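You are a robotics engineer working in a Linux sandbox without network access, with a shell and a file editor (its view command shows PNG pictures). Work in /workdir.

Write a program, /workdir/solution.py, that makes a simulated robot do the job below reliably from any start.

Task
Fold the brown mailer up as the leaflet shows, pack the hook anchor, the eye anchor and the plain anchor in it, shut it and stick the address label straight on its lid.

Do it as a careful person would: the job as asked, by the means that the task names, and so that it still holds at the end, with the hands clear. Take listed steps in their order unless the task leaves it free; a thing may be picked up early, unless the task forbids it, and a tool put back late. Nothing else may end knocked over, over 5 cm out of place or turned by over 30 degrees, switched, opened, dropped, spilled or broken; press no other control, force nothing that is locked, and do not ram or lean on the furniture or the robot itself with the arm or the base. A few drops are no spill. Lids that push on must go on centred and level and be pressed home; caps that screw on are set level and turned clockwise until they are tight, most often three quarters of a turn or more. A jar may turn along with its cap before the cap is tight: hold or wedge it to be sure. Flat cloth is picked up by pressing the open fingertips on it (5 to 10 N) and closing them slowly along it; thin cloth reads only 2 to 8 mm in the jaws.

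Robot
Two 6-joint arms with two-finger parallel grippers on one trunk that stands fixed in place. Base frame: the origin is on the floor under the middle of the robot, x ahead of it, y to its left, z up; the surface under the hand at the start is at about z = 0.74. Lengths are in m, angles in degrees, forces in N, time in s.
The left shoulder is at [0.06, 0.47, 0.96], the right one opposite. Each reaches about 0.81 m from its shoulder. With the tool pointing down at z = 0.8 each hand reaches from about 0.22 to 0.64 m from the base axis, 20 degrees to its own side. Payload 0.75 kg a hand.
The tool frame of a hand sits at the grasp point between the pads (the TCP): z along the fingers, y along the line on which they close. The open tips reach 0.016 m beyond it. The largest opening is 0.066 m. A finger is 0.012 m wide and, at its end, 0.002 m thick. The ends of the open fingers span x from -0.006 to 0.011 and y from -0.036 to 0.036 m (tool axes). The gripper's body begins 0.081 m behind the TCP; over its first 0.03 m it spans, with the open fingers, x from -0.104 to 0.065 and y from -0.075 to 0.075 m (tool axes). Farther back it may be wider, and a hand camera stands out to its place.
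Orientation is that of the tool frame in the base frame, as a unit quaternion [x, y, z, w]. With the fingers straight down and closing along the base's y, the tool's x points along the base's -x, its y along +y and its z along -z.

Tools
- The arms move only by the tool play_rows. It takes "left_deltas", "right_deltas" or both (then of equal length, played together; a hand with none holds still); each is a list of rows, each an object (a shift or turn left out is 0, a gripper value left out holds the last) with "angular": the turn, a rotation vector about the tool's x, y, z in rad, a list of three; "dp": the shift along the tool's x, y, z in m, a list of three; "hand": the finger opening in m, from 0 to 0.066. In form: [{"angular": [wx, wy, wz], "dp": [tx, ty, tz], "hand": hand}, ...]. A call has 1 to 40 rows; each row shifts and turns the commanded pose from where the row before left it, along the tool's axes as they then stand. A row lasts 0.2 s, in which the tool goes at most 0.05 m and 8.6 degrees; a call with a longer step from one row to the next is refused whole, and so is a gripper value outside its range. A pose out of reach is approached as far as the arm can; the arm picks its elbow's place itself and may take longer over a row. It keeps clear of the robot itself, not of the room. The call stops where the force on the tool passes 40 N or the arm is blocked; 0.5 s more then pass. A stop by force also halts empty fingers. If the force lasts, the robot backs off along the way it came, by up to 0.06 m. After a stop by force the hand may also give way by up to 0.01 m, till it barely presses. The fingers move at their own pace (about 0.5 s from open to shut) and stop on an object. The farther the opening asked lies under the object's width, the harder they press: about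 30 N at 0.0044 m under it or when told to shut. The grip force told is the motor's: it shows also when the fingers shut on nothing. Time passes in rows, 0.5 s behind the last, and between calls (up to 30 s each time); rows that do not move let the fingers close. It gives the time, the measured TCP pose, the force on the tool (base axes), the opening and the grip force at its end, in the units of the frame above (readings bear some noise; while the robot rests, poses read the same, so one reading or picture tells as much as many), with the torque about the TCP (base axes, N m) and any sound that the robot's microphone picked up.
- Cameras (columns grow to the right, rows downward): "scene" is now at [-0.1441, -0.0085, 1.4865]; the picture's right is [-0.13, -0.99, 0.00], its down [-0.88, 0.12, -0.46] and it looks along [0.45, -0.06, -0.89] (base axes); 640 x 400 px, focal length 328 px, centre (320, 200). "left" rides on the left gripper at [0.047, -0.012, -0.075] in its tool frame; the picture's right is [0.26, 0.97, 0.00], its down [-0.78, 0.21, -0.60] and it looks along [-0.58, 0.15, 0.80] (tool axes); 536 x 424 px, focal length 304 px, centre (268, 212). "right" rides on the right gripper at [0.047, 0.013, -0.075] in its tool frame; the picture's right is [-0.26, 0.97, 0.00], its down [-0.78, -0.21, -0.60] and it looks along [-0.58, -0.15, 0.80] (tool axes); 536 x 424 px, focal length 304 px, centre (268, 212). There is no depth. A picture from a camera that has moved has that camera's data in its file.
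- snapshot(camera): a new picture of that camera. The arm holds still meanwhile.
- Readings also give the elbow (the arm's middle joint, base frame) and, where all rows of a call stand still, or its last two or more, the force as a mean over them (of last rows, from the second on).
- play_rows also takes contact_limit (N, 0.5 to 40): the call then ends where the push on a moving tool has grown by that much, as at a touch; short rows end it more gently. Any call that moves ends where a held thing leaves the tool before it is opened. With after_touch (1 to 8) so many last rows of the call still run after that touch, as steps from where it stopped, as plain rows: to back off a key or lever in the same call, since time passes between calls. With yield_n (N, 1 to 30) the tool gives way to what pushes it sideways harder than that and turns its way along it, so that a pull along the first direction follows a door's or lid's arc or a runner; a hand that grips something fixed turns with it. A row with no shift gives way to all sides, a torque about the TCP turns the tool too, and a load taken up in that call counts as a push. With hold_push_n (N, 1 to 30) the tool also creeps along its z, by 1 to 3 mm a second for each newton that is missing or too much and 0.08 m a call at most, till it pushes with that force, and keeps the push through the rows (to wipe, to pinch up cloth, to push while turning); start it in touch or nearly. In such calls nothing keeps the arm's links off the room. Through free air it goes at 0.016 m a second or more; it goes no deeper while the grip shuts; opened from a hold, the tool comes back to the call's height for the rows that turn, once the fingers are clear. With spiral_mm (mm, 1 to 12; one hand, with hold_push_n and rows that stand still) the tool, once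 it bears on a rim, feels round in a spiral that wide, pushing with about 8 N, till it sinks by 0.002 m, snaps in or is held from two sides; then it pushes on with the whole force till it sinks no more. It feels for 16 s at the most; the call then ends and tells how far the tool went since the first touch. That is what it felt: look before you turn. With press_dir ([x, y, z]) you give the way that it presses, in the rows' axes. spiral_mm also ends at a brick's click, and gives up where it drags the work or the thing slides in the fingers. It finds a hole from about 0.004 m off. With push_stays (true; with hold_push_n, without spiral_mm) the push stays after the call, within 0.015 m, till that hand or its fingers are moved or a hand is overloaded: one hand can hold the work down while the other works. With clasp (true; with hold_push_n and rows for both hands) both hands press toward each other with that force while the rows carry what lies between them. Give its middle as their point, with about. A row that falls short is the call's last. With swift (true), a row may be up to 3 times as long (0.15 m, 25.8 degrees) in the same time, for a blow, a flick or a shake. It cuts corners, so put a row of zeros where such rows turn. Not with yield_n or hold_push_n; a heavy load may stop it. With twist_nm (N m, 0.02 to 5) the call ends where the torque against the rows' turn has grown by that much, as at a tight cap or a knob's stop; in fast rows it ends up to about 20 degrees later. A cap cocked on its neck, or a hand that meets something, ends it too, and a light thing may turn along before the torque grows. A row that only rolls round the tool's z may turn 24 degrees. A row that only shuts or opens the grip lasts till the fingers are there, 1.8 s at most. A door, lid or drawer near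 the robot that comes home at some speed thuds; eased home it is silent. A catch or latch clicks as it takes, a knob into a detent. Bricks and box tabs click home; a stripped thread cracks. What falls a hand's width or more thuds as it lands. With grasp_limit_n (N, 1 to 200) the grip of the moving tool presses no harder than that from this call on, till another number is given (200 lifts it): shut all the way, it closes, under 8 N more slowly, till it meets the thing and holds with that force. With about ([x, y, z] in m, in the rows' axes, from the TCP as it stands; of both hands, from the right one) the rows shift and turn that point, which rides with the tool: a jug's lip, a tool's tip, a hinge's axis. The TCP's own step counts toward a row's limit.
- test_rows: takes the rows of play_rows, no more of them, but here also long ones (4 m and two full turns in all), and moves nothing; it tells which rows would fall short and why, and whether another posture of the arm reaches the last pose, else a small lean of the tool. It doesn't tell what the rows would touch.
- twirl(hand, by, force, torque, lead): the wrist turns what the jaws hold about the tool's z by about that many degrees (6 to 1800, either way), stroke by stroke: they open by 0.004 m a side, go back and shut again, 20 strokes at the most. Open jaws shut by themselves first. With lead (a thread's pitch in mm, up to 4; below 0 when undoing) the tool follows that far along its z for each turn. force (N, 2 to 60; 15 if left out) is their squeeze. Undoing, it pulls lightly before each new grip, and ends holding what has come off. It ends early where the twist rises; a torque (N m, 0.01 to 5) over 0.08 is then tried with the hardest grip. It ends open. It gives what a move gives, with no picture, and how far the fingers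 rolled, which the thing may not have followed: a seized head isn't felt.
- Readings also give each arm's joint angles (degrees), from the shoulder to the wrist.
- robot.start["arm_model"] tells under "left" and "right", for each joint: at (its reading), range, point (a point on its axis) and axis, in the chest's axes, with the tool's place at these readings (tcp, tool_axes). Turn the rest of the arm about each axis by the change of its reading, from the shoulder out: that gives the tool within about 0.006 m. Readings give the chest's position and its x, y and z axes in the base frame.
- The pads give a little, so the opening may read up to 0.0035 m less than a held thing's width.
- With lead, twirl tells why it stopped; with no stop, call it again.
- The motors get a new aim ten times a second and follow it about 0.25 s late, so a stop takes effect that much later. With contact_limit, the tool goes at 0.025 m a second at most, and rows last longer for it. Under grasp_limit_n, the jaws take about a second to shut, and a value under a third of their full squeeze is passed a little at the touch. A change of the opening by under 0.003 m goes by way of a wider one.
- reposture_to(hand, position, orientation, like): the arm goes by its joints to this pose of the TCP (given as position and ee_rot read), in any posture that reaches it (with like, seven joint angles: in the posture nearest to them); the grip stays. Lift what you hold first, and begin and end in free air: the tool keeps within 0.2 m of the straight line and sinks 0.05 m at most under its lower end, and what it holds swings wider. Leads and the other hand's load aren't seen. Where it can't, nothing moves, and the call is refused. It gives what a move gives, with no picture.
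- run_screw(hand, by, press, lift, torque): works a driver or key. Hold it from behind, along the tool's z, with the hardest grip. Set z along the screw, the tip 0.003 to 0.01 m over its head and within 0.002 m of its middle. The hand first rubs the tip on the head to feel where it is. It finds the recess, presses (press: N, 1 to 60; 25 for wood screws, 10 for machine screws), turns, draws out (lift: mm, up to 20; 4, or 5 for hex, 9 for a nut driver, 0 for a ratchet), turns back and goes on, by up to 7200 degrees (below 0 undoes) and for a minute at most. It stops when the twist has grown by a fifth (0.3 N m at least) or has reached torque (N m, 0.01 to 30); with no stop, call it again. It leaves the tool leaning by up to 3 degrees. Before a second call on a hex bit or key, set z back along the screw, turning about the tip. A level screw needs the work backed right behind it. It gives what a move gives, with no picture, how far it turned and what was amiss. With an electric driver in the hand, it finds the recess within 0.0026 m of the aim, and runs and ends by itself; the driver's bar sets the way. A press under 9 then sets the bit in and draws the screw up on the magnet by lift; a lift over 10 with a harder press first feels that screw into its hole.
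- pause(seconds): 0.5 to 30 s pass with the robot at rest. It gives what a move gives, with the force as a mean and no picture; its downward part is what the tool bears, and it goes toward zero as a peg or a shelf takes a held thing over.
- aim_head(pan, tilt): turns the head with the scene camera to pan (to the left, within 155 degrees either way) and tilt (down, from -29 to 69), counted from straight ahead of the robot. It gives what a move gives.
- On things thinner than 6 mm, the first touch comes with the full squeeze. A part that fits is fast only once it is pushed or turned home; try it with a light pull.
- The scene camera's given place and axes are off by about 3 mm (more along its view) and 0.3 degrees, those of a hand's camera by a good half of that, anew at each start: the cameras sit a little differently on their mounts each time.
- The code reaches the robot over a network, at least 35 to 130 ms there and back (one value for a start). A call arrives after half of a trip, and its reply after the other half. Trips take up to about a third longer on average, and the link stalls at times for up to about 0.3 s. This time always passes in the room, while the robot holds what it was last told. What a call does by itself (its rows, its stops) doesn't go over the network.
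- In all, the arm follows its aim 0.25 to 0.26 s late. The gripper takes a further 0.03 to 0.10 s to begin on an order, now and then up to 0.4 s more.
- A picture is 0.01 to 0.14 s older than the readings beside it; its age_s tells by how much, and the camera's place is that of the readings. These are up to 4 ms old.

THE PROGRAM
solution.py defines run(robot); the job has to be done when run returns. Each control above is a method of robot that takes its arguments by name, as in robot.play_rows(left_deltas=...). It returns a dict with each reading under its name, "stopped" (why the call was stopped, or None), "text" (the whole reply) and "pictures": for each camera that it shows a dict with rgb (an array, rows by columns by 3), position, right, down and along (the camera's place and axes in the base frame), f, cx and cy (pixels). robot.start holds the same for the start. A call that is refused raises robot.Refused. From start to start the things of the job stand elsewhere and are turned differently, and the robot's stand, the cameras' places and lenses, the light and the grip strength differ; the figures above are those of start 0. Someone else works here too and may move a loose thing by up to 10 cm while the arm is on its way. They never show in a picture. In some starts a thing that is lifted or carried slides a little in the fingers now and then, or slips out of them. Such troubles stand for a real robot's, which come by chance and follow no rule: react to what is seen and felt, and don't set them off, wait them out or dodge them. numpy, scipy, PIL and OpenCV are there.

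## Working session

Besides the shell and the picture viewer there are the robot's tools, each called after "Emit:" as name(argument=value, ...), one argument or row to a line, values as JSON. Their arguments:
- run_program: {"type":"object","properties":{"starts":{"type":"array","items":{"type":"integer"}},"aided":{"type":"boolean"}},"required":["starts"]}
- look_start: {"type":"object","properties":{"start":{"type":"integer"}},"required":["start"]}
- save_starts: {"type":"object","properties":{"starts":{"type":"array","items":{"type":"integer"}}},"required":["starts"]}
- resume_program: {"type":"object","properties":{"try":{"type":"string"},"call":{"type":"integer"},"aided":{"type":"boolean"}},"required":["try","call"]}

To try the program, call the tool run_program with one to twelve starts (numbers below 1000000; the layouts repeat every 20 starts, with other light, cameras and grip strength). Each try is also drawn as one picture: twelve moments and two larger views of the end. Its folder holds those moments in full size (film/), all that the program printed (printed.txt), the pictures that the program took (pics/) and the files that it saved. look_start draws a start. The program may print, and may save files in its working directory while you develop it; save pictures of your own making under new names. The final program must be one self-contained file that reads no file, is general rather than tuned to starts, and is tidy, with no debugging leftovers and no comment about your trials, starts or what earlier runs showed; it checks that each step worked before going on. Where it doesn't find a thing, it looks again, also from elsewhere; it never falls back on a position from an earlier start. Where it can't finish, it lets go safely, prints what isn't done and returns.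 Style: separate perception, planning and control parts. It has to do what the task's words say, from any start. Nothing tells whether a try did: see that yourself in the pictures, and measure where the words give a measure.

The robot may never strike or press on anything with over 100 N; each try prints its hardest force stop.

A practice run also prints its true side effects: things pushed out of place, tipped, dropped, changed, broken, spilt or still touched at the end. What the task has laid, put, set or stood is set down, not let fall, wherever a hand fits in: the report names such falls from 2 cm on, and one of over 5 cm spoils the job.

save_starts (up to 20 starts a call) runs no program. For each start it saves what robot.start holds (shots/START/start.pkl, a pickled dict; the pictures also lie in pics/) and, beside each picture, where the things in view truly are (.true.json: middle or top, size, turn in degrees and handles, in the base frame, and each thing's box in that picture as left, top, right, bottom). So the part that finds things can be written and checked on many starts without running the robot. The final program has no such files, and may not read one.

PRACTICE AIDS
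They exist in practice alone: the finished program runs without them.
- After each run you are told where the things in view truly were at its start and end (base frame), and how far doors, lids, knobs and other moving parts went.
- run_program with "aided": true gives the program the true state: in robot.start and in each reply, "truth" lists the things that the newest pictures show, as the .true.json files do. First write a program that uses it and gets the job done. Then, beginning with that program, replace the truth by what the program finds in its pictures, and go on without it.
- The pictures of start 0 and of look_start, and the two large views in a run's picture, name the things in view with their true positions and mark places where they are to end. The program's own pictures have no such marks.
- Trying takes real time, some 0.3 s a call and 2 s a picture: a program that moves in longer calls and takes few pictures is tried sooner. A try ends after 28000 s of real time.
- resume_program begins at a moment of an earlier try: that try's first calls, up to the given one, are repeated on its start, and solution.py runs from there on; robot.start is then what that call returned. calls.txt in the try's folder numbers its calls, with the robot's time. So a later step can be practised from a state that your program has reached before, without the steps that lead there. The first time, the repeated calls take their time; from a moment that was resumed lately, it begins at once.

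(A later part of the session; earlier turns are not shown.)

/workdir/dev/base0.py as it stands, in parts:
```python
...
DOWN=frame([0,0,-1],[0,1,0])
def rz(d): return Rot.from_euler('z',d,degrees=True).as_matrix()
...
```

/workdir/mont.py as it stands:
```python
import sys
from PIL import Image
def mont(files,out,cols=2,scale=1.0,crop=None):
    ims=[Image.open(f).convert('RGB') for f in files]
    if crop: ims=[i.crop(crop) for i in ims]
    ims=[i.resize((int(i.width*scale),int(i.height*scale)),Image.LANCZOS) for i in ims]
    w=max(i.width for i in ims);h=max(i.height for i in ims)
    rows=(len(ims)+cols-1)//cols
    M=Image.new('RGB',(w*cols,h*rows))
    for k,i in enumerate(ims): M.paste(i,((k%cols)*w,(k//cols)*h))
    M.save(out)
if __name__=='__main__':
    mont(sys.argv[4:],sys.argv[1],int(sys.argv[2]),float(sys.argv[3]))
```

View /workdir/v/a.png

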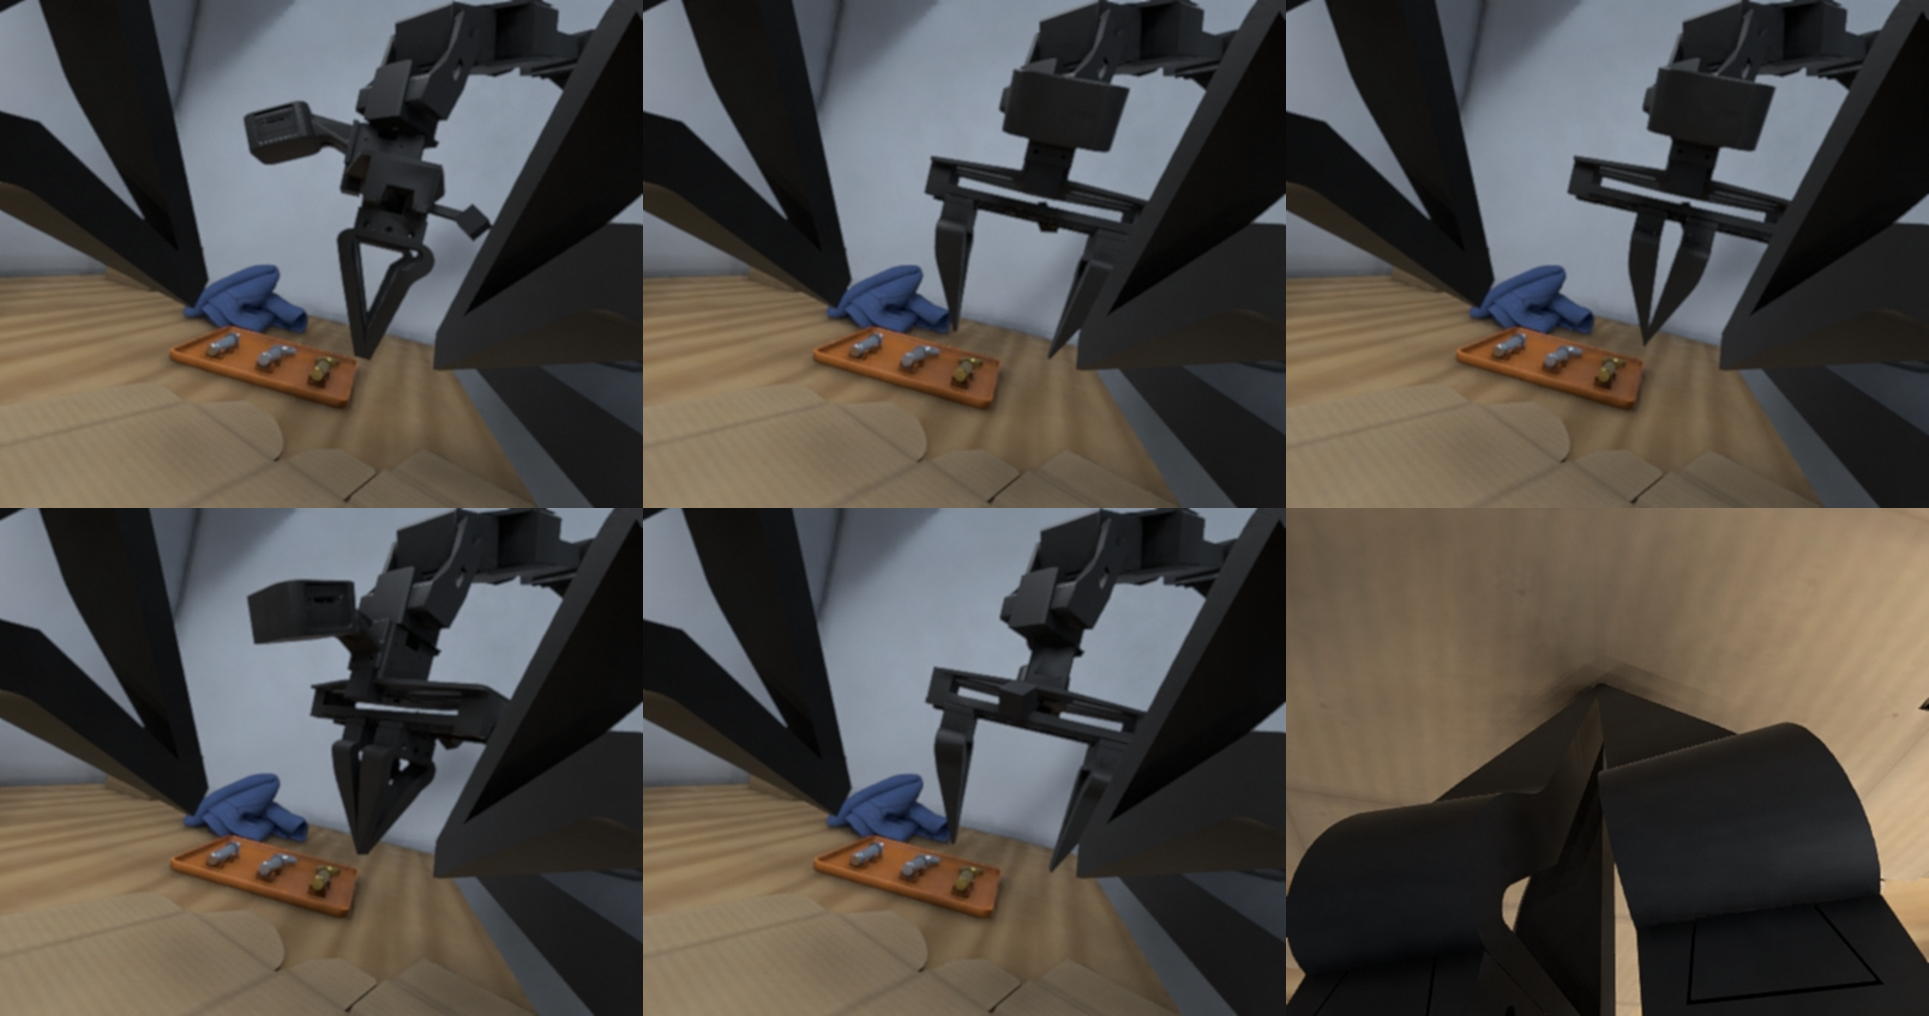

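```bash
cd /workdir; cat > dev/rect.py <<'E'
import numpy as np, pickle, cv2
from scipy.spatial.transform import Rotation as Rot
def proj(c,P):
    d=np.asarray(P)-c['position']; z=d@c['along']
    return np.stack([c['cx']+c['f']*(d@c['right'])/z, c['cy']+c['f']*(d@c['down'])/z],-1)
def rect(c,O,a,b,ra,rb,s=4000,grid=0.01,gain=1.0):
    A,B=np.meshgrid(np.arange(ra[0],ra[1],1/s),np.arange(rb[0],rb[1],1/s))
    uv=proj(c,O+A[...,None]*a+B[...,None]*b).astype(np.float32)
    im=cv2.remap(c['rgb'],uv[...,0],uv[...,1],cv2.INTER_CUBIC)
    im=np.clip(255*(im/255.)**(1/gain),0,255).astype(np.uint8)
    if grid:
        o=im.copy()
        for k in range(int(np.ceil(ra[0]/grid)),int(ra[1]/grid)+1):
            x=int((k*grid-ra[0])*s); cv2.line(o,(x,0),(x,9999),(255,0,0) if k%5==0 else (0,255,255),1)
            if k%2==0: cv2.putText(im,str(round(k*grid*1000)),(x+2,12),0,0.4,(255,255,0))
        for k in range(int(np.ceil(rb[0]/grid)),int(rb[1]/grid)+1):
            y=int((k*grid-rb[0])*s); cv2.line(o,(0,y),(9999,y),(255,0,0) if k%5==0 else (0,255,255),1)
            if k%2==0: cv2.putText(im,str(round(k*grid*1000)),(2,y-2),0,0.4,(255,255,0))
        im=cv2.addWeighted(im,0.78,o,0.22,0)
    return im
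E
python3 - <<'E'
import sys; sys.path.insert(0,'dev')
from rect import *
out=[]
for n,ax,off in [('g0',0,None),('g90c',1,0),('g90',1,0)]:
    r=pickle.load(open(f'runs/003_start0/{n}.pkl','rb')); c=r['pictures']['left']
    p=np.array(r['right_position']); R=Rot.from_quat(r['right_ee_rot']).as_matrix()
    if ax==0:
        s=np.sign((c['position']-p)@R[:,1]); p=p+s*0.036*R[:,1]
    out.append(rect(c,p,R[:,ax],R[:,2],(-0.11,0.08) if ax==0 else (-0.07,0.07),(-0.2,0.04),gain=1.8))
cv2.imwrite('v/a.png',np.hstack(out)[...,::-1])
E
```

```text
Traceback (most recent call last):
  File "<stdin>", line 6, in <module>
KeyError: 'right_position'
```

View /workdir/v/a.png

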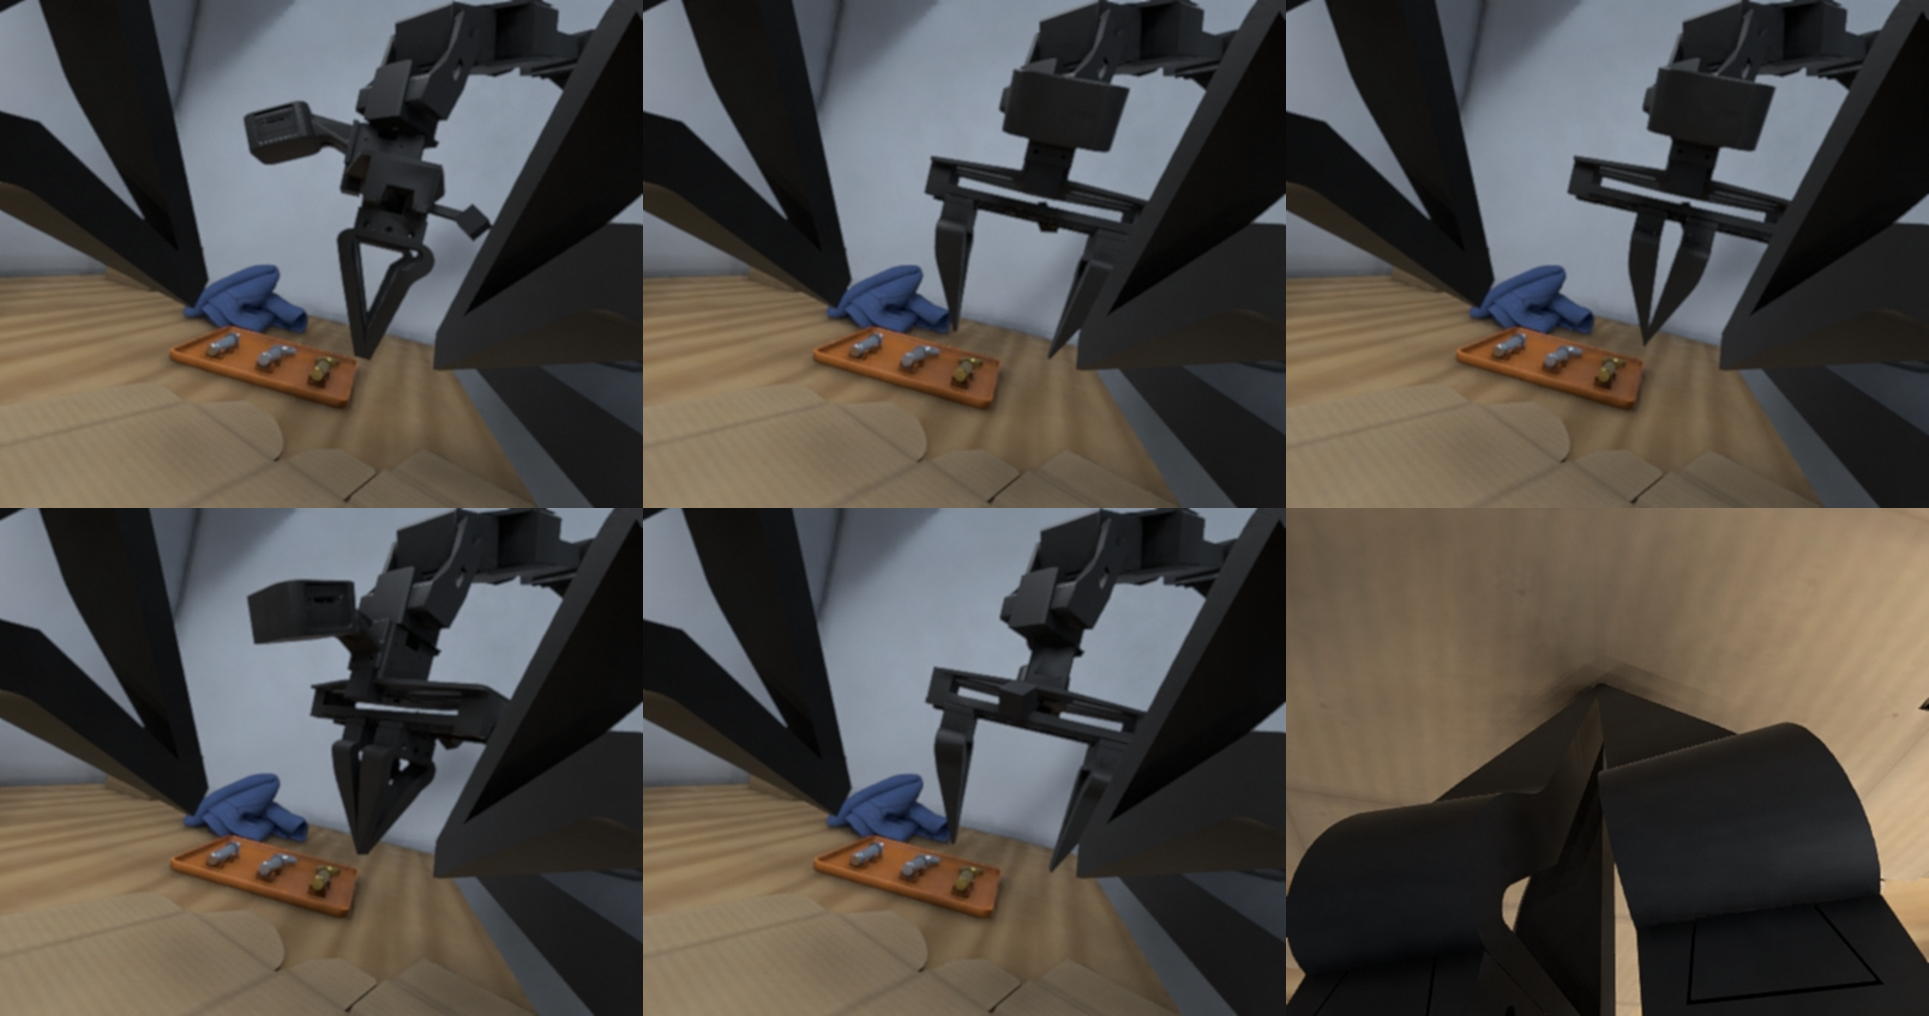

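```bash
cd /workdir; python3 - <<'E'
import sys; sys.path.insert(0,'dev')
from rect import *
from base0 import *
out=[]
for n,ax,R in [('g0',0,DOWN),('g90c',1,rz(90)@DOWN),('g90',1,rz(90)@DOWN)]:
    r=pickle.load(open(f'runs/003_start0/{n}.pkl','rb')); c=r['pictures']['left']
    p=np.array([0.3528,-0.1025,0.8605])
    if ax==0:
        s=np.sign((c['position']-p)@R[:,1]); p=p+s*0.036*R[:,1]
    out.append(rect(c,p,R[:,ax],R[:,2],(-0.11,0.08) if ax==0 else (-0.07,0.07),(-0.2,0.04),gain=1.8))
print(r.keys())
cv2.imwrite('v/a.png',np.hstack(out)[...,::-1])
E
```

```text
dict_keys(['stopped', 'text', 'taken', 'truth', 'pictures'])
```

View /workdir/v/a.png

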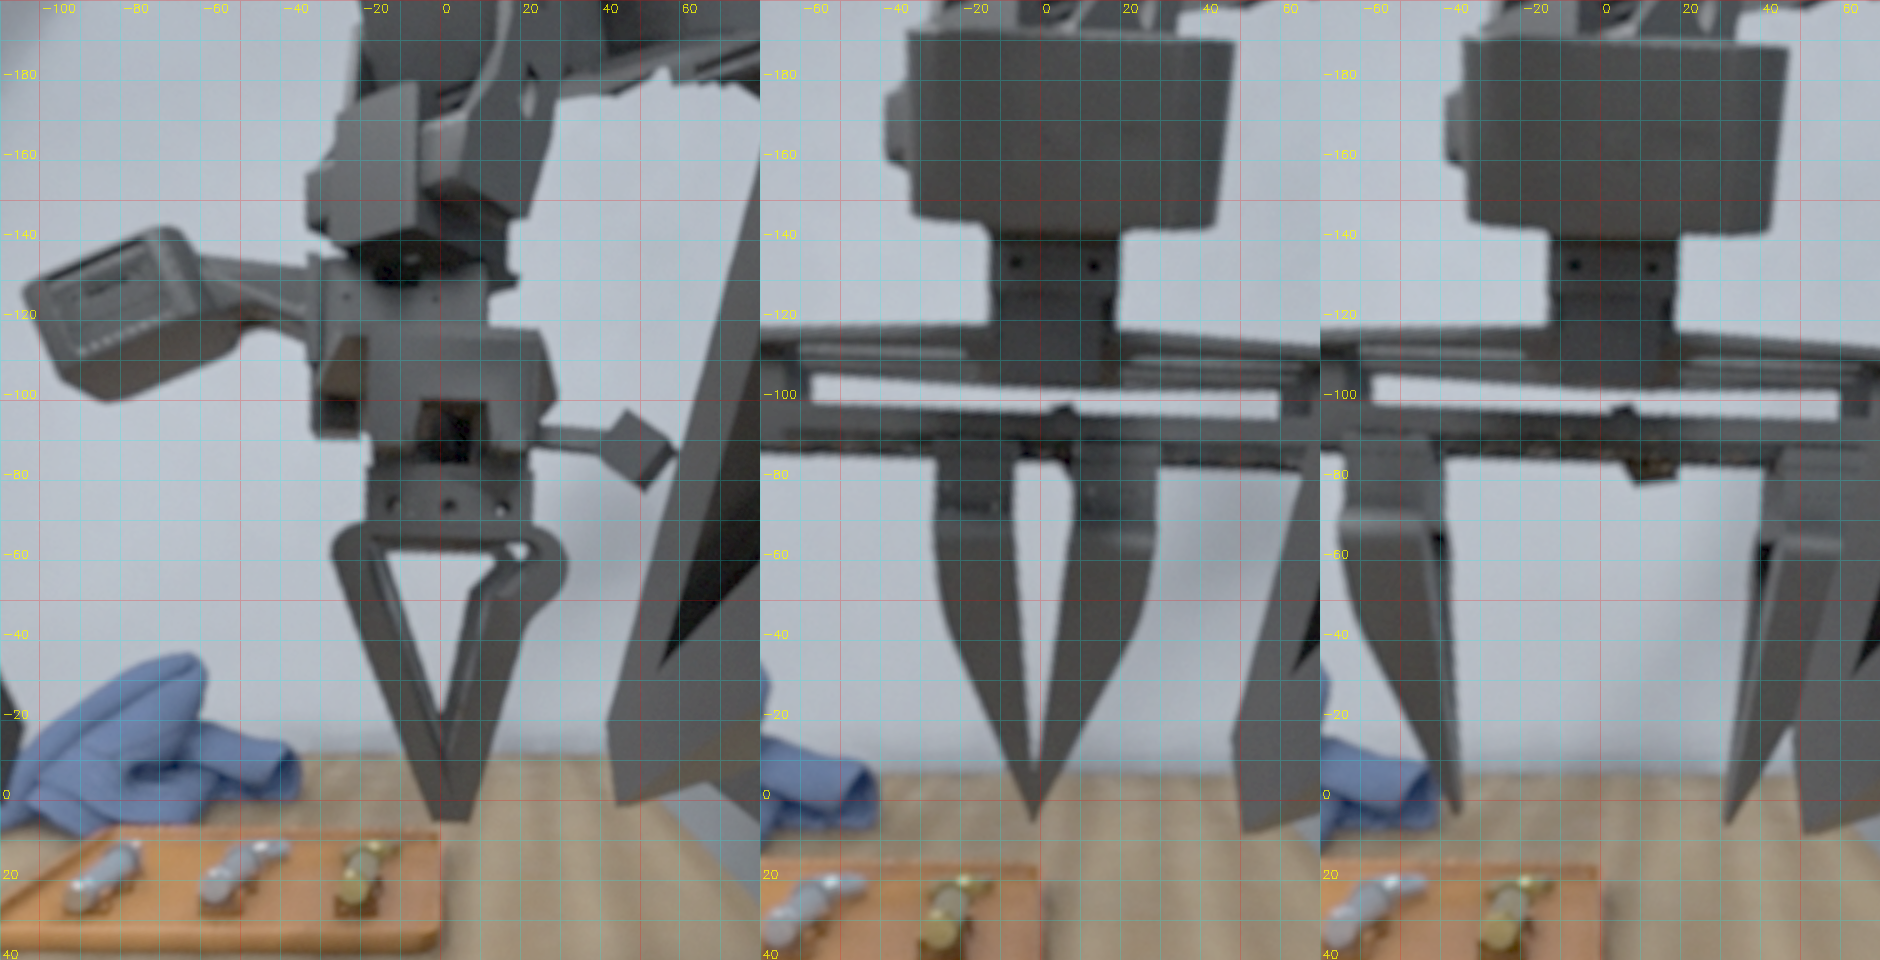

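```bash
cd /workdir; cat > dev/base1.py <<'E'
import numpy as np, pickle, time
from scipy.spatial.transform import Rotation as Rot
from PIL import Image
np.set_printoptions(precision=4,suppress=True,linewidth=200)
def unit(v):
    v=np.asarray(v,float); return v/np.linalg.norm(v)
def frame(z,y):
    z=unit(z); y=np.asarray(y,float); y=unit(y-z*(y@z)); return np.column_stack([np.cross(y,z),y,z])
DOWN=frame([0,0,-1],[0,1,0])
def rz(d): return Rot.from_euler('z',d,degrees=True).as_matrix()
def ry(d): return Rot.from_euler('y',d,degrees=True).as_matrix()
def rx(d): return Rot.from_euler('x',d,degrees=True).as_matrix()
def sd(a): return np.sin(np.radians(a))
def cd(a): return np.cos(np.radians(a))
TIP=np.array([0.0025,0,0.016])
SH={'front wall':'F','back wall':'B','lid':'Lid','tuck flap':'T','left front ear':'lfe','right front ear':'rfe','left back ear':'lbe','right back ear':'rbe','left outer wall':'Lo','right outer wall':'Ro','left wall top':'Lt','right wall top':'Rt','left inner wall':'Li','right inner wall':'Ri','left lid wing':'lw','right lid wing':'rw'}
class Bot:
    """poses are those of the shut fingertip, in the box frame (mm)"""
    def __init__(s,robot):
        s.r=robot; s.last=robot.start; s.n=0; s.any=robot.start
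        s.cmd={h:s.measw(h) for h in('left','right')}
        s.O=np.array([0,0,0.74]); s.B=np.eye(3); s.box()
    def box(s):
        for t in s.any.get('truth',[]):
            if t['name']=='brown mailer':
                s.O=np.array(t['centre'][:2]+[0.74]); s.B=rz(t['yaw']+90)
    def measw(s,h):
        return np.array(s.last[h+'_position']),Rot.from_quat(s.last[h+'_ee_rot']).as_matrix()
    def tob(s,p,R): return s.B.T@(p+R@TIP-s.O)*1000,s.B.T@R
    def tow(s,p,R): R=s.B@R; return s.O+s.B@np.asarray(p,float)/1000-R@TIP,R
    def meas(s,h): return s.tob(*s.measw(h))
    def at(s,h): return s.tob(*s.cmd[h])
    def play(s,paths,v=40,w=7.5,tag='',**k):
        """paths: hand -> list of (p,R,hand); same number of waypoints"""
        rows={h:[] for h in paths}; m=max(len(x) for x in paths.values())
        cur={h:s.at(h) for h in paths}; trace={h:[] for h in paths}
        for i in range(m):
            n=1; seg={}
            for h,P in paths.items():
                wp=P[min(i,len(P)-1)]; p0,R0=cur[h]
                p=p0 if wp[0] is None else np.asarray(wp[0],float); R=R0 if wp[1] is None else wp[1]
                rv=Rot.from_matrix(R0.T@R).as_rotvec(); seg[h]=(p0,R0,p,R,rv,wp[2] if len(wp)>2 else None)
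                n=max(n,int(np.ceil(max(np.linalg.norm(p-p0)/v,np.degrees(np.linalg.norm(rv))/w)-1e-6)))
            for h,(p0,R0,p,R,rv,g) in seg.items():
                a=s.tow(p0,R0)
                for j in range(1,n+1):
                    b=s.tow(p0+(p-p0)*j/n,R0@Rot.from_rotvec(rv*j/n).as_matrix())
                    r={'dp':(a[1].T@(b[0]-a[0])).tolist(),'angular':(rv/n).tolist()}
                    if g is not None: r['hand']=g/1000
                    rows[h].append(r); trace[h].append(b); a=b
                cur[h]=(p,R)
        N=len(next(iter(rows.values())))
        for i in range(0,N,40):
            s.any=s.last=s.r.play_rows(**{h+'_deltas':rows[h][i:i+40] for h in rows},**k); s.n+=1
            for h in rows: s.cmd[h]=trace[h][min(i+39,N-1)]
            st=s.last['stopped']
            short=[l for l in s.last['text'].split('\n') if 'short' in l]
            if st or short or 'hold_push_n' in k:
                if short: print('   !!',short)
                for h in rows:
                    pm=s.measw(h)[0]
                    j=int(np.argmin([np.linalg.norm(t[0]-pm) for t in trace[h]]))
                    s.cmd[h]=(pm,trace[h][j][1] if not short else s.measw(h)[1])
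                break
        s.log(tag,list(rows))
    def go(s,h,p,R=None,g=None,**k): s.play({h:[(p,R,g)]},**k)
    def rel(s,h,d,**k): s.go(h,s.at(h)[0]+np.asarray(d,float),**k)
    def angles(s):
        o=''
        for t in s.any.get('truth',[]):
            n=t['name'][13:]
            if n in SH: o+=f" {SH[n]}={t['now']:.0f}"
            if t['name']=='brown mailer':
                c=s.B.T@(np.array(t['centre'])-s.O)*1000
                o+=f" box({c[0]:.0f},{c[1]:.0f},{c[2]:.0f} y{t['yaw']:.0f} t{t['tilt']})"
        return o
    def log(s,tag,hs):
        o=f'{s.n} {tag}'
        for h in hs:
            p=s.meas(h)[0]; e=p-s.at(h)[0]; F=s.B.T@np.array(s.last[h+'_ft_force'])
            o+=f" {h[0]}({p[0]:.0f},{p[1]:.0f},{p[2]:.1f}) e({e[0]:.0f},{e[1]:.0f},{e[2]:.0f}) F({F[0]:.0f},{F[1]:.0f},{F[2]:.0f}) w{s.last[h+'_width']*1000:.0f}"
        snd=[l for l in s.last['text'].split('\n') if 'sound' in l or 'heard' in l or 'click' in l]
        print(o,'|',s.angles(),(s.last['stopped'] or '')[:70],snd or '')
    def snap(s,c,name):
        s.any=r=s.r.snapshot(camera=c); s.n+=1
        d=dict(s.last); d.update(r); pickle.dump(d,open(name+'.pkl','wb')); Image.fromarray(r['pictures'][c]['rgb']).save(name+'.png'); print(s.n,'snap',name,s.angles()); return r['pictures'][c]
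    def head(s,pan,tilt): s.any=s.last=s.r.aim_head(pan=pan,tilt=tilt); s.n+=1
    def wait(s,t): s.any=s.last=s.r.pause(seconds=t); s.n+=1; s.log('wait',[])
    def touch(s,h,d=(0,0,-30),lim=3,**k): s.rel(h,d,v=4,contact_limit=lim,tag='touch',**k)
E
cat dev/base1.py > solution.py; cat >> solution.py <<'E'
def run(robot):
    b=Bot(robot)
    b.head(0,60)
    RR=rx(30)@DOWN; RL=rx(-35)@DOWN
    b.play({'left':[((0,235,40),RL,0)],'right':[((0,-40,40),RR,0)]})
    b.go('right',(0,-40,15)); b.touch('right'); b.rel('right',(0,0,-8))
    b.go('left',(0,238,15)); b.touch('left')
    b.snap('left','a0')
    z=b.meas('left')[0][2]
    for v in (230,224,220,216,212):
        b.go('left',(0,v,z-1),v=4)
    b.snap('scene','a1')
    for a in (3,6,10,15,20,30,45,60):
        r=110
        b.go('left',(0,98+r*cd(a),z+r*sd(a)),v=6)
    b.snap('scene','a2')
    b.snap('left','a3')
    for a in (45,30,15):
        b.go('left',(0,98+r*cd(a),z+r*sd(a)),v=10)
    b.wait(3)
    for a in (45,60,75,90,75,60,45,30):
        b.go('left',(0,98+r*cd(a),z+r*sd(a)),v=10)
    b.wait(5)
    b.snap('scene','a4')
E
```

```text
(no output)
```

Emit:
run_program(
  starts=[18],
  aided=true,
)

```text
start 18: the program ran to its end; ended at 49 s after 38 calls; force stops 0; side effects: parcel is still touched; picture: runs/004_start18/film.png
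truly, at the start (base frame, m): brown mailer middle [0.323, -0.007, 0.741], turned -89.0 degrees; hook anchor middle [0.396, -0.319, 0.755], turned -90.0 degrees; brown mailer inside top [0.327, -0.006, 0.743], turned -89.0 degrees; eye anchor middle [0.461, -0.319, 0.755], turned -90.0 degrees; plain anchor middle [0.527, -0.3, 0.756], turned -90.0 degrees; address label middle [0.493, 0.302, 0.815], turned -59.0 degrees; brown mailer left outer wall middle [0.321, 0.121, 0.741], turned to -0.0 degrees (shut 90.0, open 0.0); brown mailer left wall top middle [0.321, 0.153, 0.741], turned to 0.0 degrees (shut 90.0, open 0.0); brown mailer left back ear middle [0.406, 0.114, 0.741], turned to 0.0 degrees (shut 90.0, open 0.0); brown mailer left inner wall middle [0.321, 0.185, 0.741], turned to 0.0 degrees (shut 90.0, open 0.0); brown mailer left front ear middle [0.237, 0.112, 0.741], turned to -0.0 degrees (shut 90.0, open 0.0); brown mailer back wall middle [0.408, -0.006, 0.741], turned to -0.0 degrees (shut 90.0, open 0.0); brown mailer front wall middle [0.237, -0.007, 0.741], turned to 0.0 degrees (shut 90.0, open 0.0); brown mailer left lid wing middle [0.492, 0.104, 0.741], turned to 0.0 degrees (shut 90.0, open 0.0); brown mailer lid middle [0.492, -0.005, 0.741], turned to -0.0 degrees (shut 90.0, open 0.0); brown mailer right inner wall middle [0.325, -0.198, 0.741], turned to 0.0 degrees (shut 90.0, open 0.0)
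truly, at the end (base frame, m): brown mailer middle [0.324, -0.003, 0.741], turned -89.0 degrees; hook anchor middle [0.396, -0.319, 0.755], turned -90.0 degrees; brown mailer inside top [0.328, -0.003, 0.743], turned -89.0 degrees; eye anchor middle [0.461, -0.319, 0.755], turned -90.0 degrees; plain anchor middle [0.527, -0.3, 0.756], turned -90.0 degrees; address label middle [0.493, 0.302, 0.815], turned -59.0 degrees; brown mailer left inner wall middle [0.322, 0.188, 0.741], turned to 0.0 degrees (shut 90.0, open 0.0); brown mailer right outer wall middle [0.325, -0.131, 0.741], turned to 0.0 degrees (shut 90.0, open 0.0); brown mailer left wall top middle [0.323, 0.156, 0.741], turned to -0.0 degrees (shut 90.0, open 0.0); brown mailer back wall middle [0.41, -0.003, 0.741], turned to -0.0 degrees (shut 90.0, open 0.0); brown mailer front wall middle [0.239, -0.004, 0.742], turned to 0.0 degrees (shut 90.0, open 0.0); brown mailer left outer wall middle [0.323, 0.124, 0.741], turned to -0.0 degrees (shut 90.0, open 0.0); brown mailer right back ear middle [0.409, -0.123, 0.742], turned to 0.0 degrees (shut 90.0, open 0.0); brown mailer right wall top middle [0.325, -0.163, 0.741], turned to -0.0 degrees (shut 90.0, open 0.0); brown mailer right front ear middle [0.241, -0.124, 0.742], turned to -0.0 degrees (shut 90.0, open 0.0); brown mailer left back ear middle [0.407, 0.117, 0.741], turned to 0.0 degrees (shut 90.0, open 0.0)
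truly, parts that move: brown mailer left outer wall turns from 90 (shut) to 0 (open) degrees: -0 at the start, -0 to -0 on the way, -0 at the end; brown mailer left wall top turns from 90 (shut) to 0 (open) degrees: 0 at the start, 0 to 0 on the way, -0 at the end; brown mailer left back ear turns from 90 (shut) to 0 (open) degrees: 0 at the start, 0 to 0 on the way, 0 at the end; brown mailer left inner wall turns from 90 (shut) to 0 (open) degrees: 0 at the start, 0 to 0 on the way, 0 at the end; brown mailer left front ear turns from 90 (shut) to 0 (open) degrees: -0 at the start, -0 to -0 on the way, -0 at the end; brown mailer back wall turns from 90 (shut) to 0 (open) degrees: -0 at the start, -0 to -0 on the way, -0 at the end; brown mailer front wall turns from 90 (shut) to 0 (open) degrees: 0 at the start, 0 to 0 on the way, 0 at the end; brown mailer left lid wing turns from 90 (shut) to 0 (open) degrees: 0 at the start, 0 to 0 on the way, 0 at the end
0 Lt=-0 Ro=0 Lo=0 B=-0 F=0 rbe=0 Rt=-0 rfe=0 lbe=0  
18  l(0,208,31.2) e(0,3,-2) F(-1,1,-7) w0 |  box(1,4,1 y-89 t0) Li=-0 Lt=-0 Ro=0 Lo=0 B=-0 F=0 rbe=0 Rt=-0 rfe=0 lbe=0  
19  l(0,206,39.5) e(0,4,-3) F(-1,1,-8) w0 |  box(1,4,1 y-89 t0) Li=-0 Lt=-0 Ro=0 B=-0 Lo=0 F=0 rbe=0 Rt=-0 rfe=0 lbe=0  
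20  l(1,199,58.0) e(1,5,-2) F(-1,2,-6) w0 |  box(1,4,1 y-89 t0) Li=0 Ro=0 Lt=-0 B=-0 F=0 Lo=0 rbe=0 Rt=-0 rfe=0 lbe=0  
21  l(1,182,79.0) e(1,6,-4) F(-1,2,-7) w0 |  box(1,4,1 y-89 t0) Ro=0 Li=0 Lt=-0 B=-0 F=0 rbe=0 Lo=0 Rt=-0 rfe=0 lbe=0  
22  l(0,160,95.5) e(0,7,-5) F(-0,1,-7) w0 |  box(1,4,1 y-89 t0) Ro=0 B=-0 F=0 Lt=-0 rbe=0 Rt=-0 Li=0 rfe=0 Lo=0 Ri=-0  
23 snap a2  box(1,4,1 y-89 t0) Ro=0 B=-0 F=0 Lt=-0 rbe=0 Rt=-0 Li=0 rfe=0 Lo=0 Ri=-0 lbe=0
24 snap a3  box(1,4,1 y-89 t0) Ro=0 B=-0 F=0 Lt=-0 rbe=0 Rt=-0 Li=0 rfe=0 Lo=0 Ri=-0 lbe=0
25  l(3,175,88.3) e(3,-0,5) F(3,-3,2) w0 |  box(1,4,1 y-89 t0) Ro=0 B=-0 Li=0 F=0 Lt=-0 rbe=0 Rt=-0 rfe=0 Lo=-0 Ri=-0 lbe=0  
26  l(3,191,68.2) e(3,-2,8) F(-0,-2,4) w0 |  box(1,4,1 y-89 t0) Ro=0 Li=0 Lt=-0 B=-0 F=0 Lo=-0 rbe=0 Rt=-0 rfe=0 lbe=0 Ri=-0  
27  l(5,200,41.7) e(5,-4,8) F(1,-2,4) w0 |  box(1,4,1 y-89 t0) Li=0 Lt=-0 Ro=0 Lo=-0 B=-0 F=0 rbe=0 Rt=-0 rfe=0 lbe=0 lfe=-0  
28 wait |  box(1,4,1 y-89 t0) Li=0 Lt=-0 Ro=0 Lo=-0 B=-0 F=0 rbe=0 Rt=-0 rfe=0 lbe=0 lfe=-0  
29  l(1,183,79.0) e(1,7,-4) F(-0,2,-7) w0 |  box(1,4,1 y-89 t0) Ro=0 Li=0 Lt=-0 B=-0 F=0 rbe=0 Lo=-0 Rt=-0 rfe=0 lbe=0 Ri=-0  
30  l(1,161,96.0) e(1,8,-4) F(-1,1,-7) w0 |  box(1,4,1 y-89 t0) Ro=0 B=-0 F=0 Lt=-0 rbe=0 Rt=-0 Li=0 rfe=0 Lo=-0 Ri=-0 lbe=0  
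31  l(1,133,112.0) e(1,7,1) F(-3,4,-2) w0 |  box(1,4,1 y-89 t0) Ro=0 B=-0 F=0 rbe=0 Rt=-0 rfe=0 Lo=-0 Lt=-0 Li=0 Ri=-0 lbe=0  
32  l(1,104,119.2) e(1,6,4) F(-5,7,1) w0 |  box(1,4,1 y-89 t0) Ro=0 B=-0 F=0 rbe=0 Rt=-0 rfe=0 Lo=-0 Lt=-0 Ri=0 lbe=0 Li=0  
33  l(2,127,110.4) e(2,1,-1) F(7,-7,-4) w0 |  box(1,4,1 y-89 t0) Ro=0 B=-0 F=0 rbe=0 Rt=-0 rfe=0 Lo=-0 Lt=-0 Li=0 Ri=0 lbe=0  
34  l(1,153,100.5) e(1,0,0) F(7,-7,-4) w0 |  box(1,4,1 y-89 t0) Ro=0 B=-0 F=0 rbe=0 Rt=-0 rfe=0 Lt=-0 Li=0 Lo=-0 Ri=0 lbe=0  
35  l(3,175,89.7) e(3,-1,7) F(1,-1,4) w0 |  box(1,4,1 y-89 t0) Ro=0 B=-0 Li=0 F=0 Lt=-0 rbe=0 Rt=-0 rfe=0 Lo=-0 Ri=0 lbe=0  
36  l(5,191,67.9) e(5,-2,8) F(1,-2,4) w0 |  box(1,4,1 y-89 t0) Ro=0 Li=0 Lt=-0 B=-0 F=0 Lo=-0 rbe=0 Rt=-0 rfe=0 lbe=0 Ri=0  
37 wait |  box(1,4,1 y-89 t0) Li=0 Ro=0 Lt=-0 B=-0 F=0 Lo=-0 rbe=0 Rt=-0 rfe=-0 lbe=0 Ri=0  
38 snap a4  box(1,4,1 y-89 t0) Li=0 Ro=0 Lt=-0 B=-0 F=0 Lo=-0 rbe=0 Rt=-0 rfe=-0 lbe=0
```

```bash
cd /workdir/runs/004_start18; head -n 17 printed.txt | cut -c1-150; python3 /workdir/mont.py /workdir/v/a.png 2 1.2 a0.png a1.png
```

```text
2  l(4,229,46.3) e(4,-6,6) F(2,-1,4) w0 r(2,-45,41.9) e(2,-5,2) F(-5,-6,2) w0 |  box(0,0,1 y-89 t0) Li=0 Ro=-0 Lt=0 B=-0 F=0 rbe=0 Rt=0 rfe=-0 Lo=-0 R
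3  r(1,-42,16.4) e(1,-2,1) F(-5,-5,4) w0 |  box(0,0,1 y-89 t0) Li=0 Ro=-0 Lt=0 B=-0 F=0 rbe=0 Rt=0 rfe=-0 Lo=-0 Ri=0  
4 touch r(2,-41,7.4) e(0,-0,-0) F(0,-0,-1) w0 |  box(0,2,1 y-89 t0) Li=-0 Ro=0 Lt=-0 B=0 F=0 rbe=0 Rt=-0 rfe=0 Lo=0 Ri=-0 stopped in row 5 (right hand
5  r(3,-40,7.2) e(1,1,8) F(-4,-6,11) w0 |  box(1,3,1 y-89 t0) Li=-0 Ro=0 Lt=-0 B=0 F=0 rbe=0 Rt=-0 rfe=0 Lo=0 Ri=-0  
6  l(4,229,22.6) e(4,-9,8) F(-2,-1,4) w0 |  box(1,3,1 y-89 t0) Li=-0 Ro=0 Lt=-0 B=0 F=0 rbe=0 Rt=-0 rfe=0 Lo=0 Ri=-0  
7 touch l(0,232,5.2) e(0,-0,0) F(2,-1,-7) w0 |  box(1,3,1 y-89 t0) Li=-0 Ro=0 Lt=-0 B=0 F=0 rbe=0 Rt=-0 rfe=0 Lo=0 Ri=-0 stopped in row 6 (left hand):
8 snap a0  box(1,3,1 y-89 t0) Li=-0 Ro=0 Lt=-0 B=0 F=0 rbe=0 Rt=-0 rfe=0 Lo=0 Ri=-0
9  l(1,232,5.3) e(1,2,1) F(-2,1,-4) w0 |  box(1,3,1 y-89 t0) Li=-0 Ro=0 Lt=-0 B=0 F=0 rbe=0 Rt=-0 rfe=0 Lo=0 Ri=-0  
10  l(2,227,5.8) e(2,3,2) F(-2,3,-1) w0 |  box(1,4,1 y-89 t0) Li=-0 Lt=-0 Ro=0 B=-0 F=0 rbe=0 Lo=0 Rt=-0 rfe=0 Ri=-0  
11  l(3,223,7.2) e(3,3,3) F(-4,4,1) w0 |  box(1,4,1 y-89 t0) Li=-0 Lt=-0 Ro=0 B=-0 F=0 Lo=0 rbe=0 Rt=-0 rfe=0 lbe=0  
12  l(3,219,8.0) e(3,3,4) F(-3,4,2) w0 |  box(1,4,1 y-89 t0) Li=-0 Lt=-0 Ro=0 B=-0 F=0 Lo=0 rbe=0 Rt=-0 rfe=0 lbe=0  
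13  l(3,214,9.1) e(3,2,5) F(-5,5,3) w0 |  box(1,4,1 y-89 t0) Li=-0 Lt=-0 Ro=0 Lo=0 B=-0 F=0 rbe=0 Rt=-0 rfe=0 lbe=0  
14 snap a1  box(1,4,1 y-89 t0) Li=-0 Lt=-0 Ro=0 Lo=0 B=-0 F=0 rbe=0 Rt=-0 rfe=0 lbe=0
15  l(-1,213,8.6) e(-1,5,-2) F(-2,2,-7) w0 |  box(1,4,1 y-89 t0) Li=-0 Lt=-0 Ro=0 Lo=0 B=-0 F=0 rbe=0 Rt=-0 rfe=0 lbe=0  
16  l(1,211,14.7) e(1,4,-2) F(-1,2,-7) w0 |  box(1,4,1 y-89 t0) Li=-0 Lt=-0 Ro=0 Lo=0 B=-0 F=0 rbe=0 Rt=-0 rfe=0 lbe=0  
17  l(1,210,21.8) e(1,4,-2) F(-1,2,-7) w0 |  box(1,4,1 y-89 t0) Li=-0 Lt=-0 Ro=0 Lo=0 B=-0 F=0 rbe=0 Rt=-0 rfe=0 lbe=0  
18  l(0,208,31.2) e(0,3,-2) F(-1,1,-7) w0 |  box(1,4,1 y-89 t0) Li=-0 Lt=-0 Ro=0 Lo=0 B=-0 F=0 rbe=0 Rt=-0 rfe=0 lbe=0  
```

View /workdir/v/a.png

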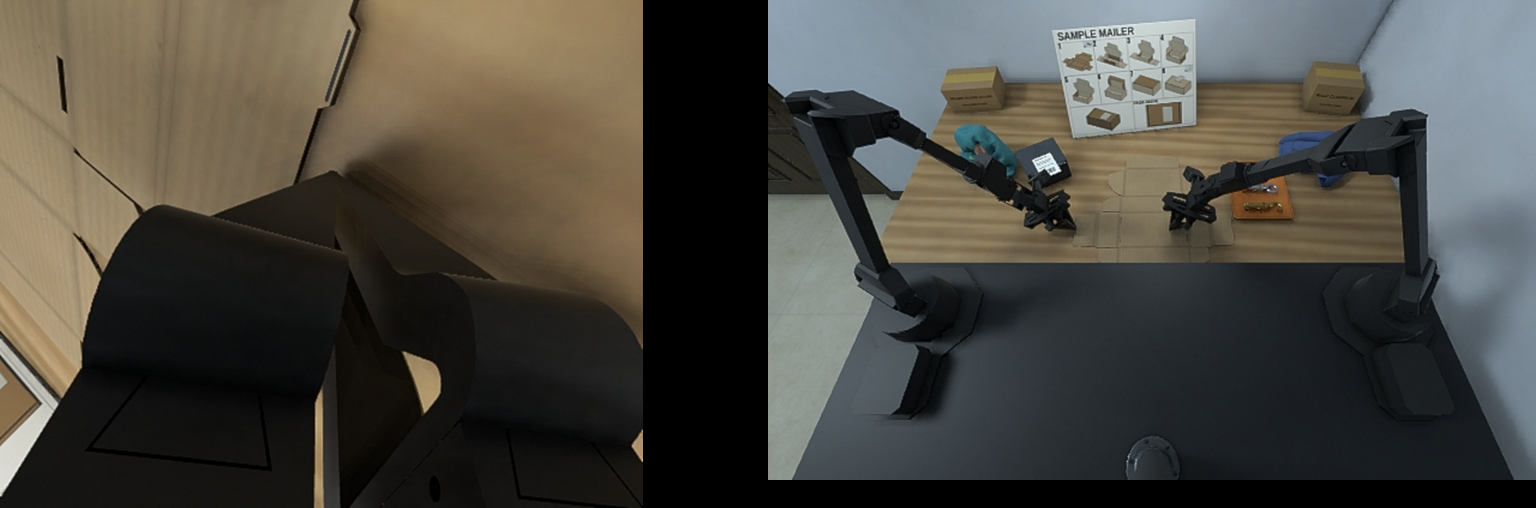

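```bash
cd /workdir; python3 - <<'E'
import json,numpy as np
np.set_printoptions(precision=1,suppress=True)
D={}
for i in range(20):
    T={}
    for c in ['scene','left','right']:
        for t in json.load(open(f'shots/{i}/pics/000_{c}.true.json'))['things']: T[t['name']]=t
    m=T['brown mailer']; O=np.array(m['centre']); a=np.radians(m['yaw']+90)
    B=np.array([[np.cos(a),-np.sin(a),0],[np.sin(a),np.cos(a),0],[0,0,1]])
    for n,t in T.items():
        if 'moves' in t:
            D.setdefault(n,[]).append([B.T@(np.array(x)-O)*1000 for x in (t['pivot'],t['centre'],t.get('handles',[t['centre']])[0])])
        if n.endswith('inside'): D.setdefault(n,[]).append([B.T@(np.array(t['top'])-O)*1000]*3)
for n,l in sorted(D.items()): print(n[13:],len(l),*np.mean(l,0)[:,:2])
E
cat dev/base1.py > solution.py; cat >> solution.py <<'E'
def camR(h,yaw=0):
    """tool orientation with the hand camera looking straight down"""
    s=1 if h=='left' else -1
    C=np.column_stack([unit([s*.26,.97,0]),unit([-.78,s*.21,-.6]),unit([-.58,s*.15,.8])])
    U,_,V=np.linalg.svd(C); C=U@V
    return rz(yaw)@np.array([[0,1,0],[1,0,0],[0,0,-1.]])@C.T
def run(robot):
    b=Bot(robot)
    b.head(0,60)
    b.play({'left':[((0,300,250),DOWN,66)],'right':[((0,-400,250),DOWN,66)]})
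    b.snap('scene','s0')
    k=0
    for h,s in (('left',1),('right',-1)):
        for (u,v,z,tilt,yaw) in [(0,60,200,20,0),(0,150,90,25,0),(-60,30,90,25,0),(60,80,90,20,0),(130,60,90,10,0),(170,30,90,0,0),(0,60,60,0,-60),(0,60,60,0,60)]:
            b.go(h,(u,s*v,z),rz(s*yaw)@ry(tilt)@DOWN); b.wait(0.5)
            b.snap(h,f'c{k}'); k+=1
        b.go(h,(0,s*400,250),DOWN)
E
```

```text
back wall 17 [56.3 -0. ] [85.5  0.2] [85.5  0.2]
front wall 13 [-56.6   0.3] [-85.3   0.1] [-85.3   0.1]
inside 20 [4.1 0.1] [4.1 0.1] [4.1 0.1]
left back ear 17 [86.1 95. ] [ 84.1 119.8] [ 80.2 139.6]
left front ear 12 [-86.4  95. ] [-84.2 119.9] [-80.2 139.6]
left inner wall 14 [ -0.  163.2] [ -0.  191.6] [  0.1 212.5]
left lid wing 13 [167.9  87. ] [170.3 108.3] [182.1 128. ]
left outer wall 19 [ 0.  98.4] [  0.  127.6] [  0.  127.6]
left wall top 18 [ -0.1 156.5] [  0.  159.9] [  0.  159.9]
lid 13 [114.6   0.2] [169.3   0.1] [169.3   0.1]
right back ear 8 [ 86.5 -94.6] [  84.7 -119.7] [  80.5 -139. ]
right front ear 4 [-86.8 -94.9] [ -84.4 -119.8] [ -80.9 -139.1]
right inner wall 10 [  -0.1 -163. ] [  -0.1 -191.6] [  -0.1 -212.3]
right lid wing 2 [168.  -86.3] [ 171.1 -108. ] [ 182.4 -128.2]
right outer wall 11 [  0.2 -98.1] [   0.3 -127.4] [   0.3 -127.4]
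right wall top 8 [  -0.1 -156.3] [   0. -160.] [   0. -160.]
tuck flap 4 [223.7   0.1] [249.6   0.1] [267.    0.1]
```

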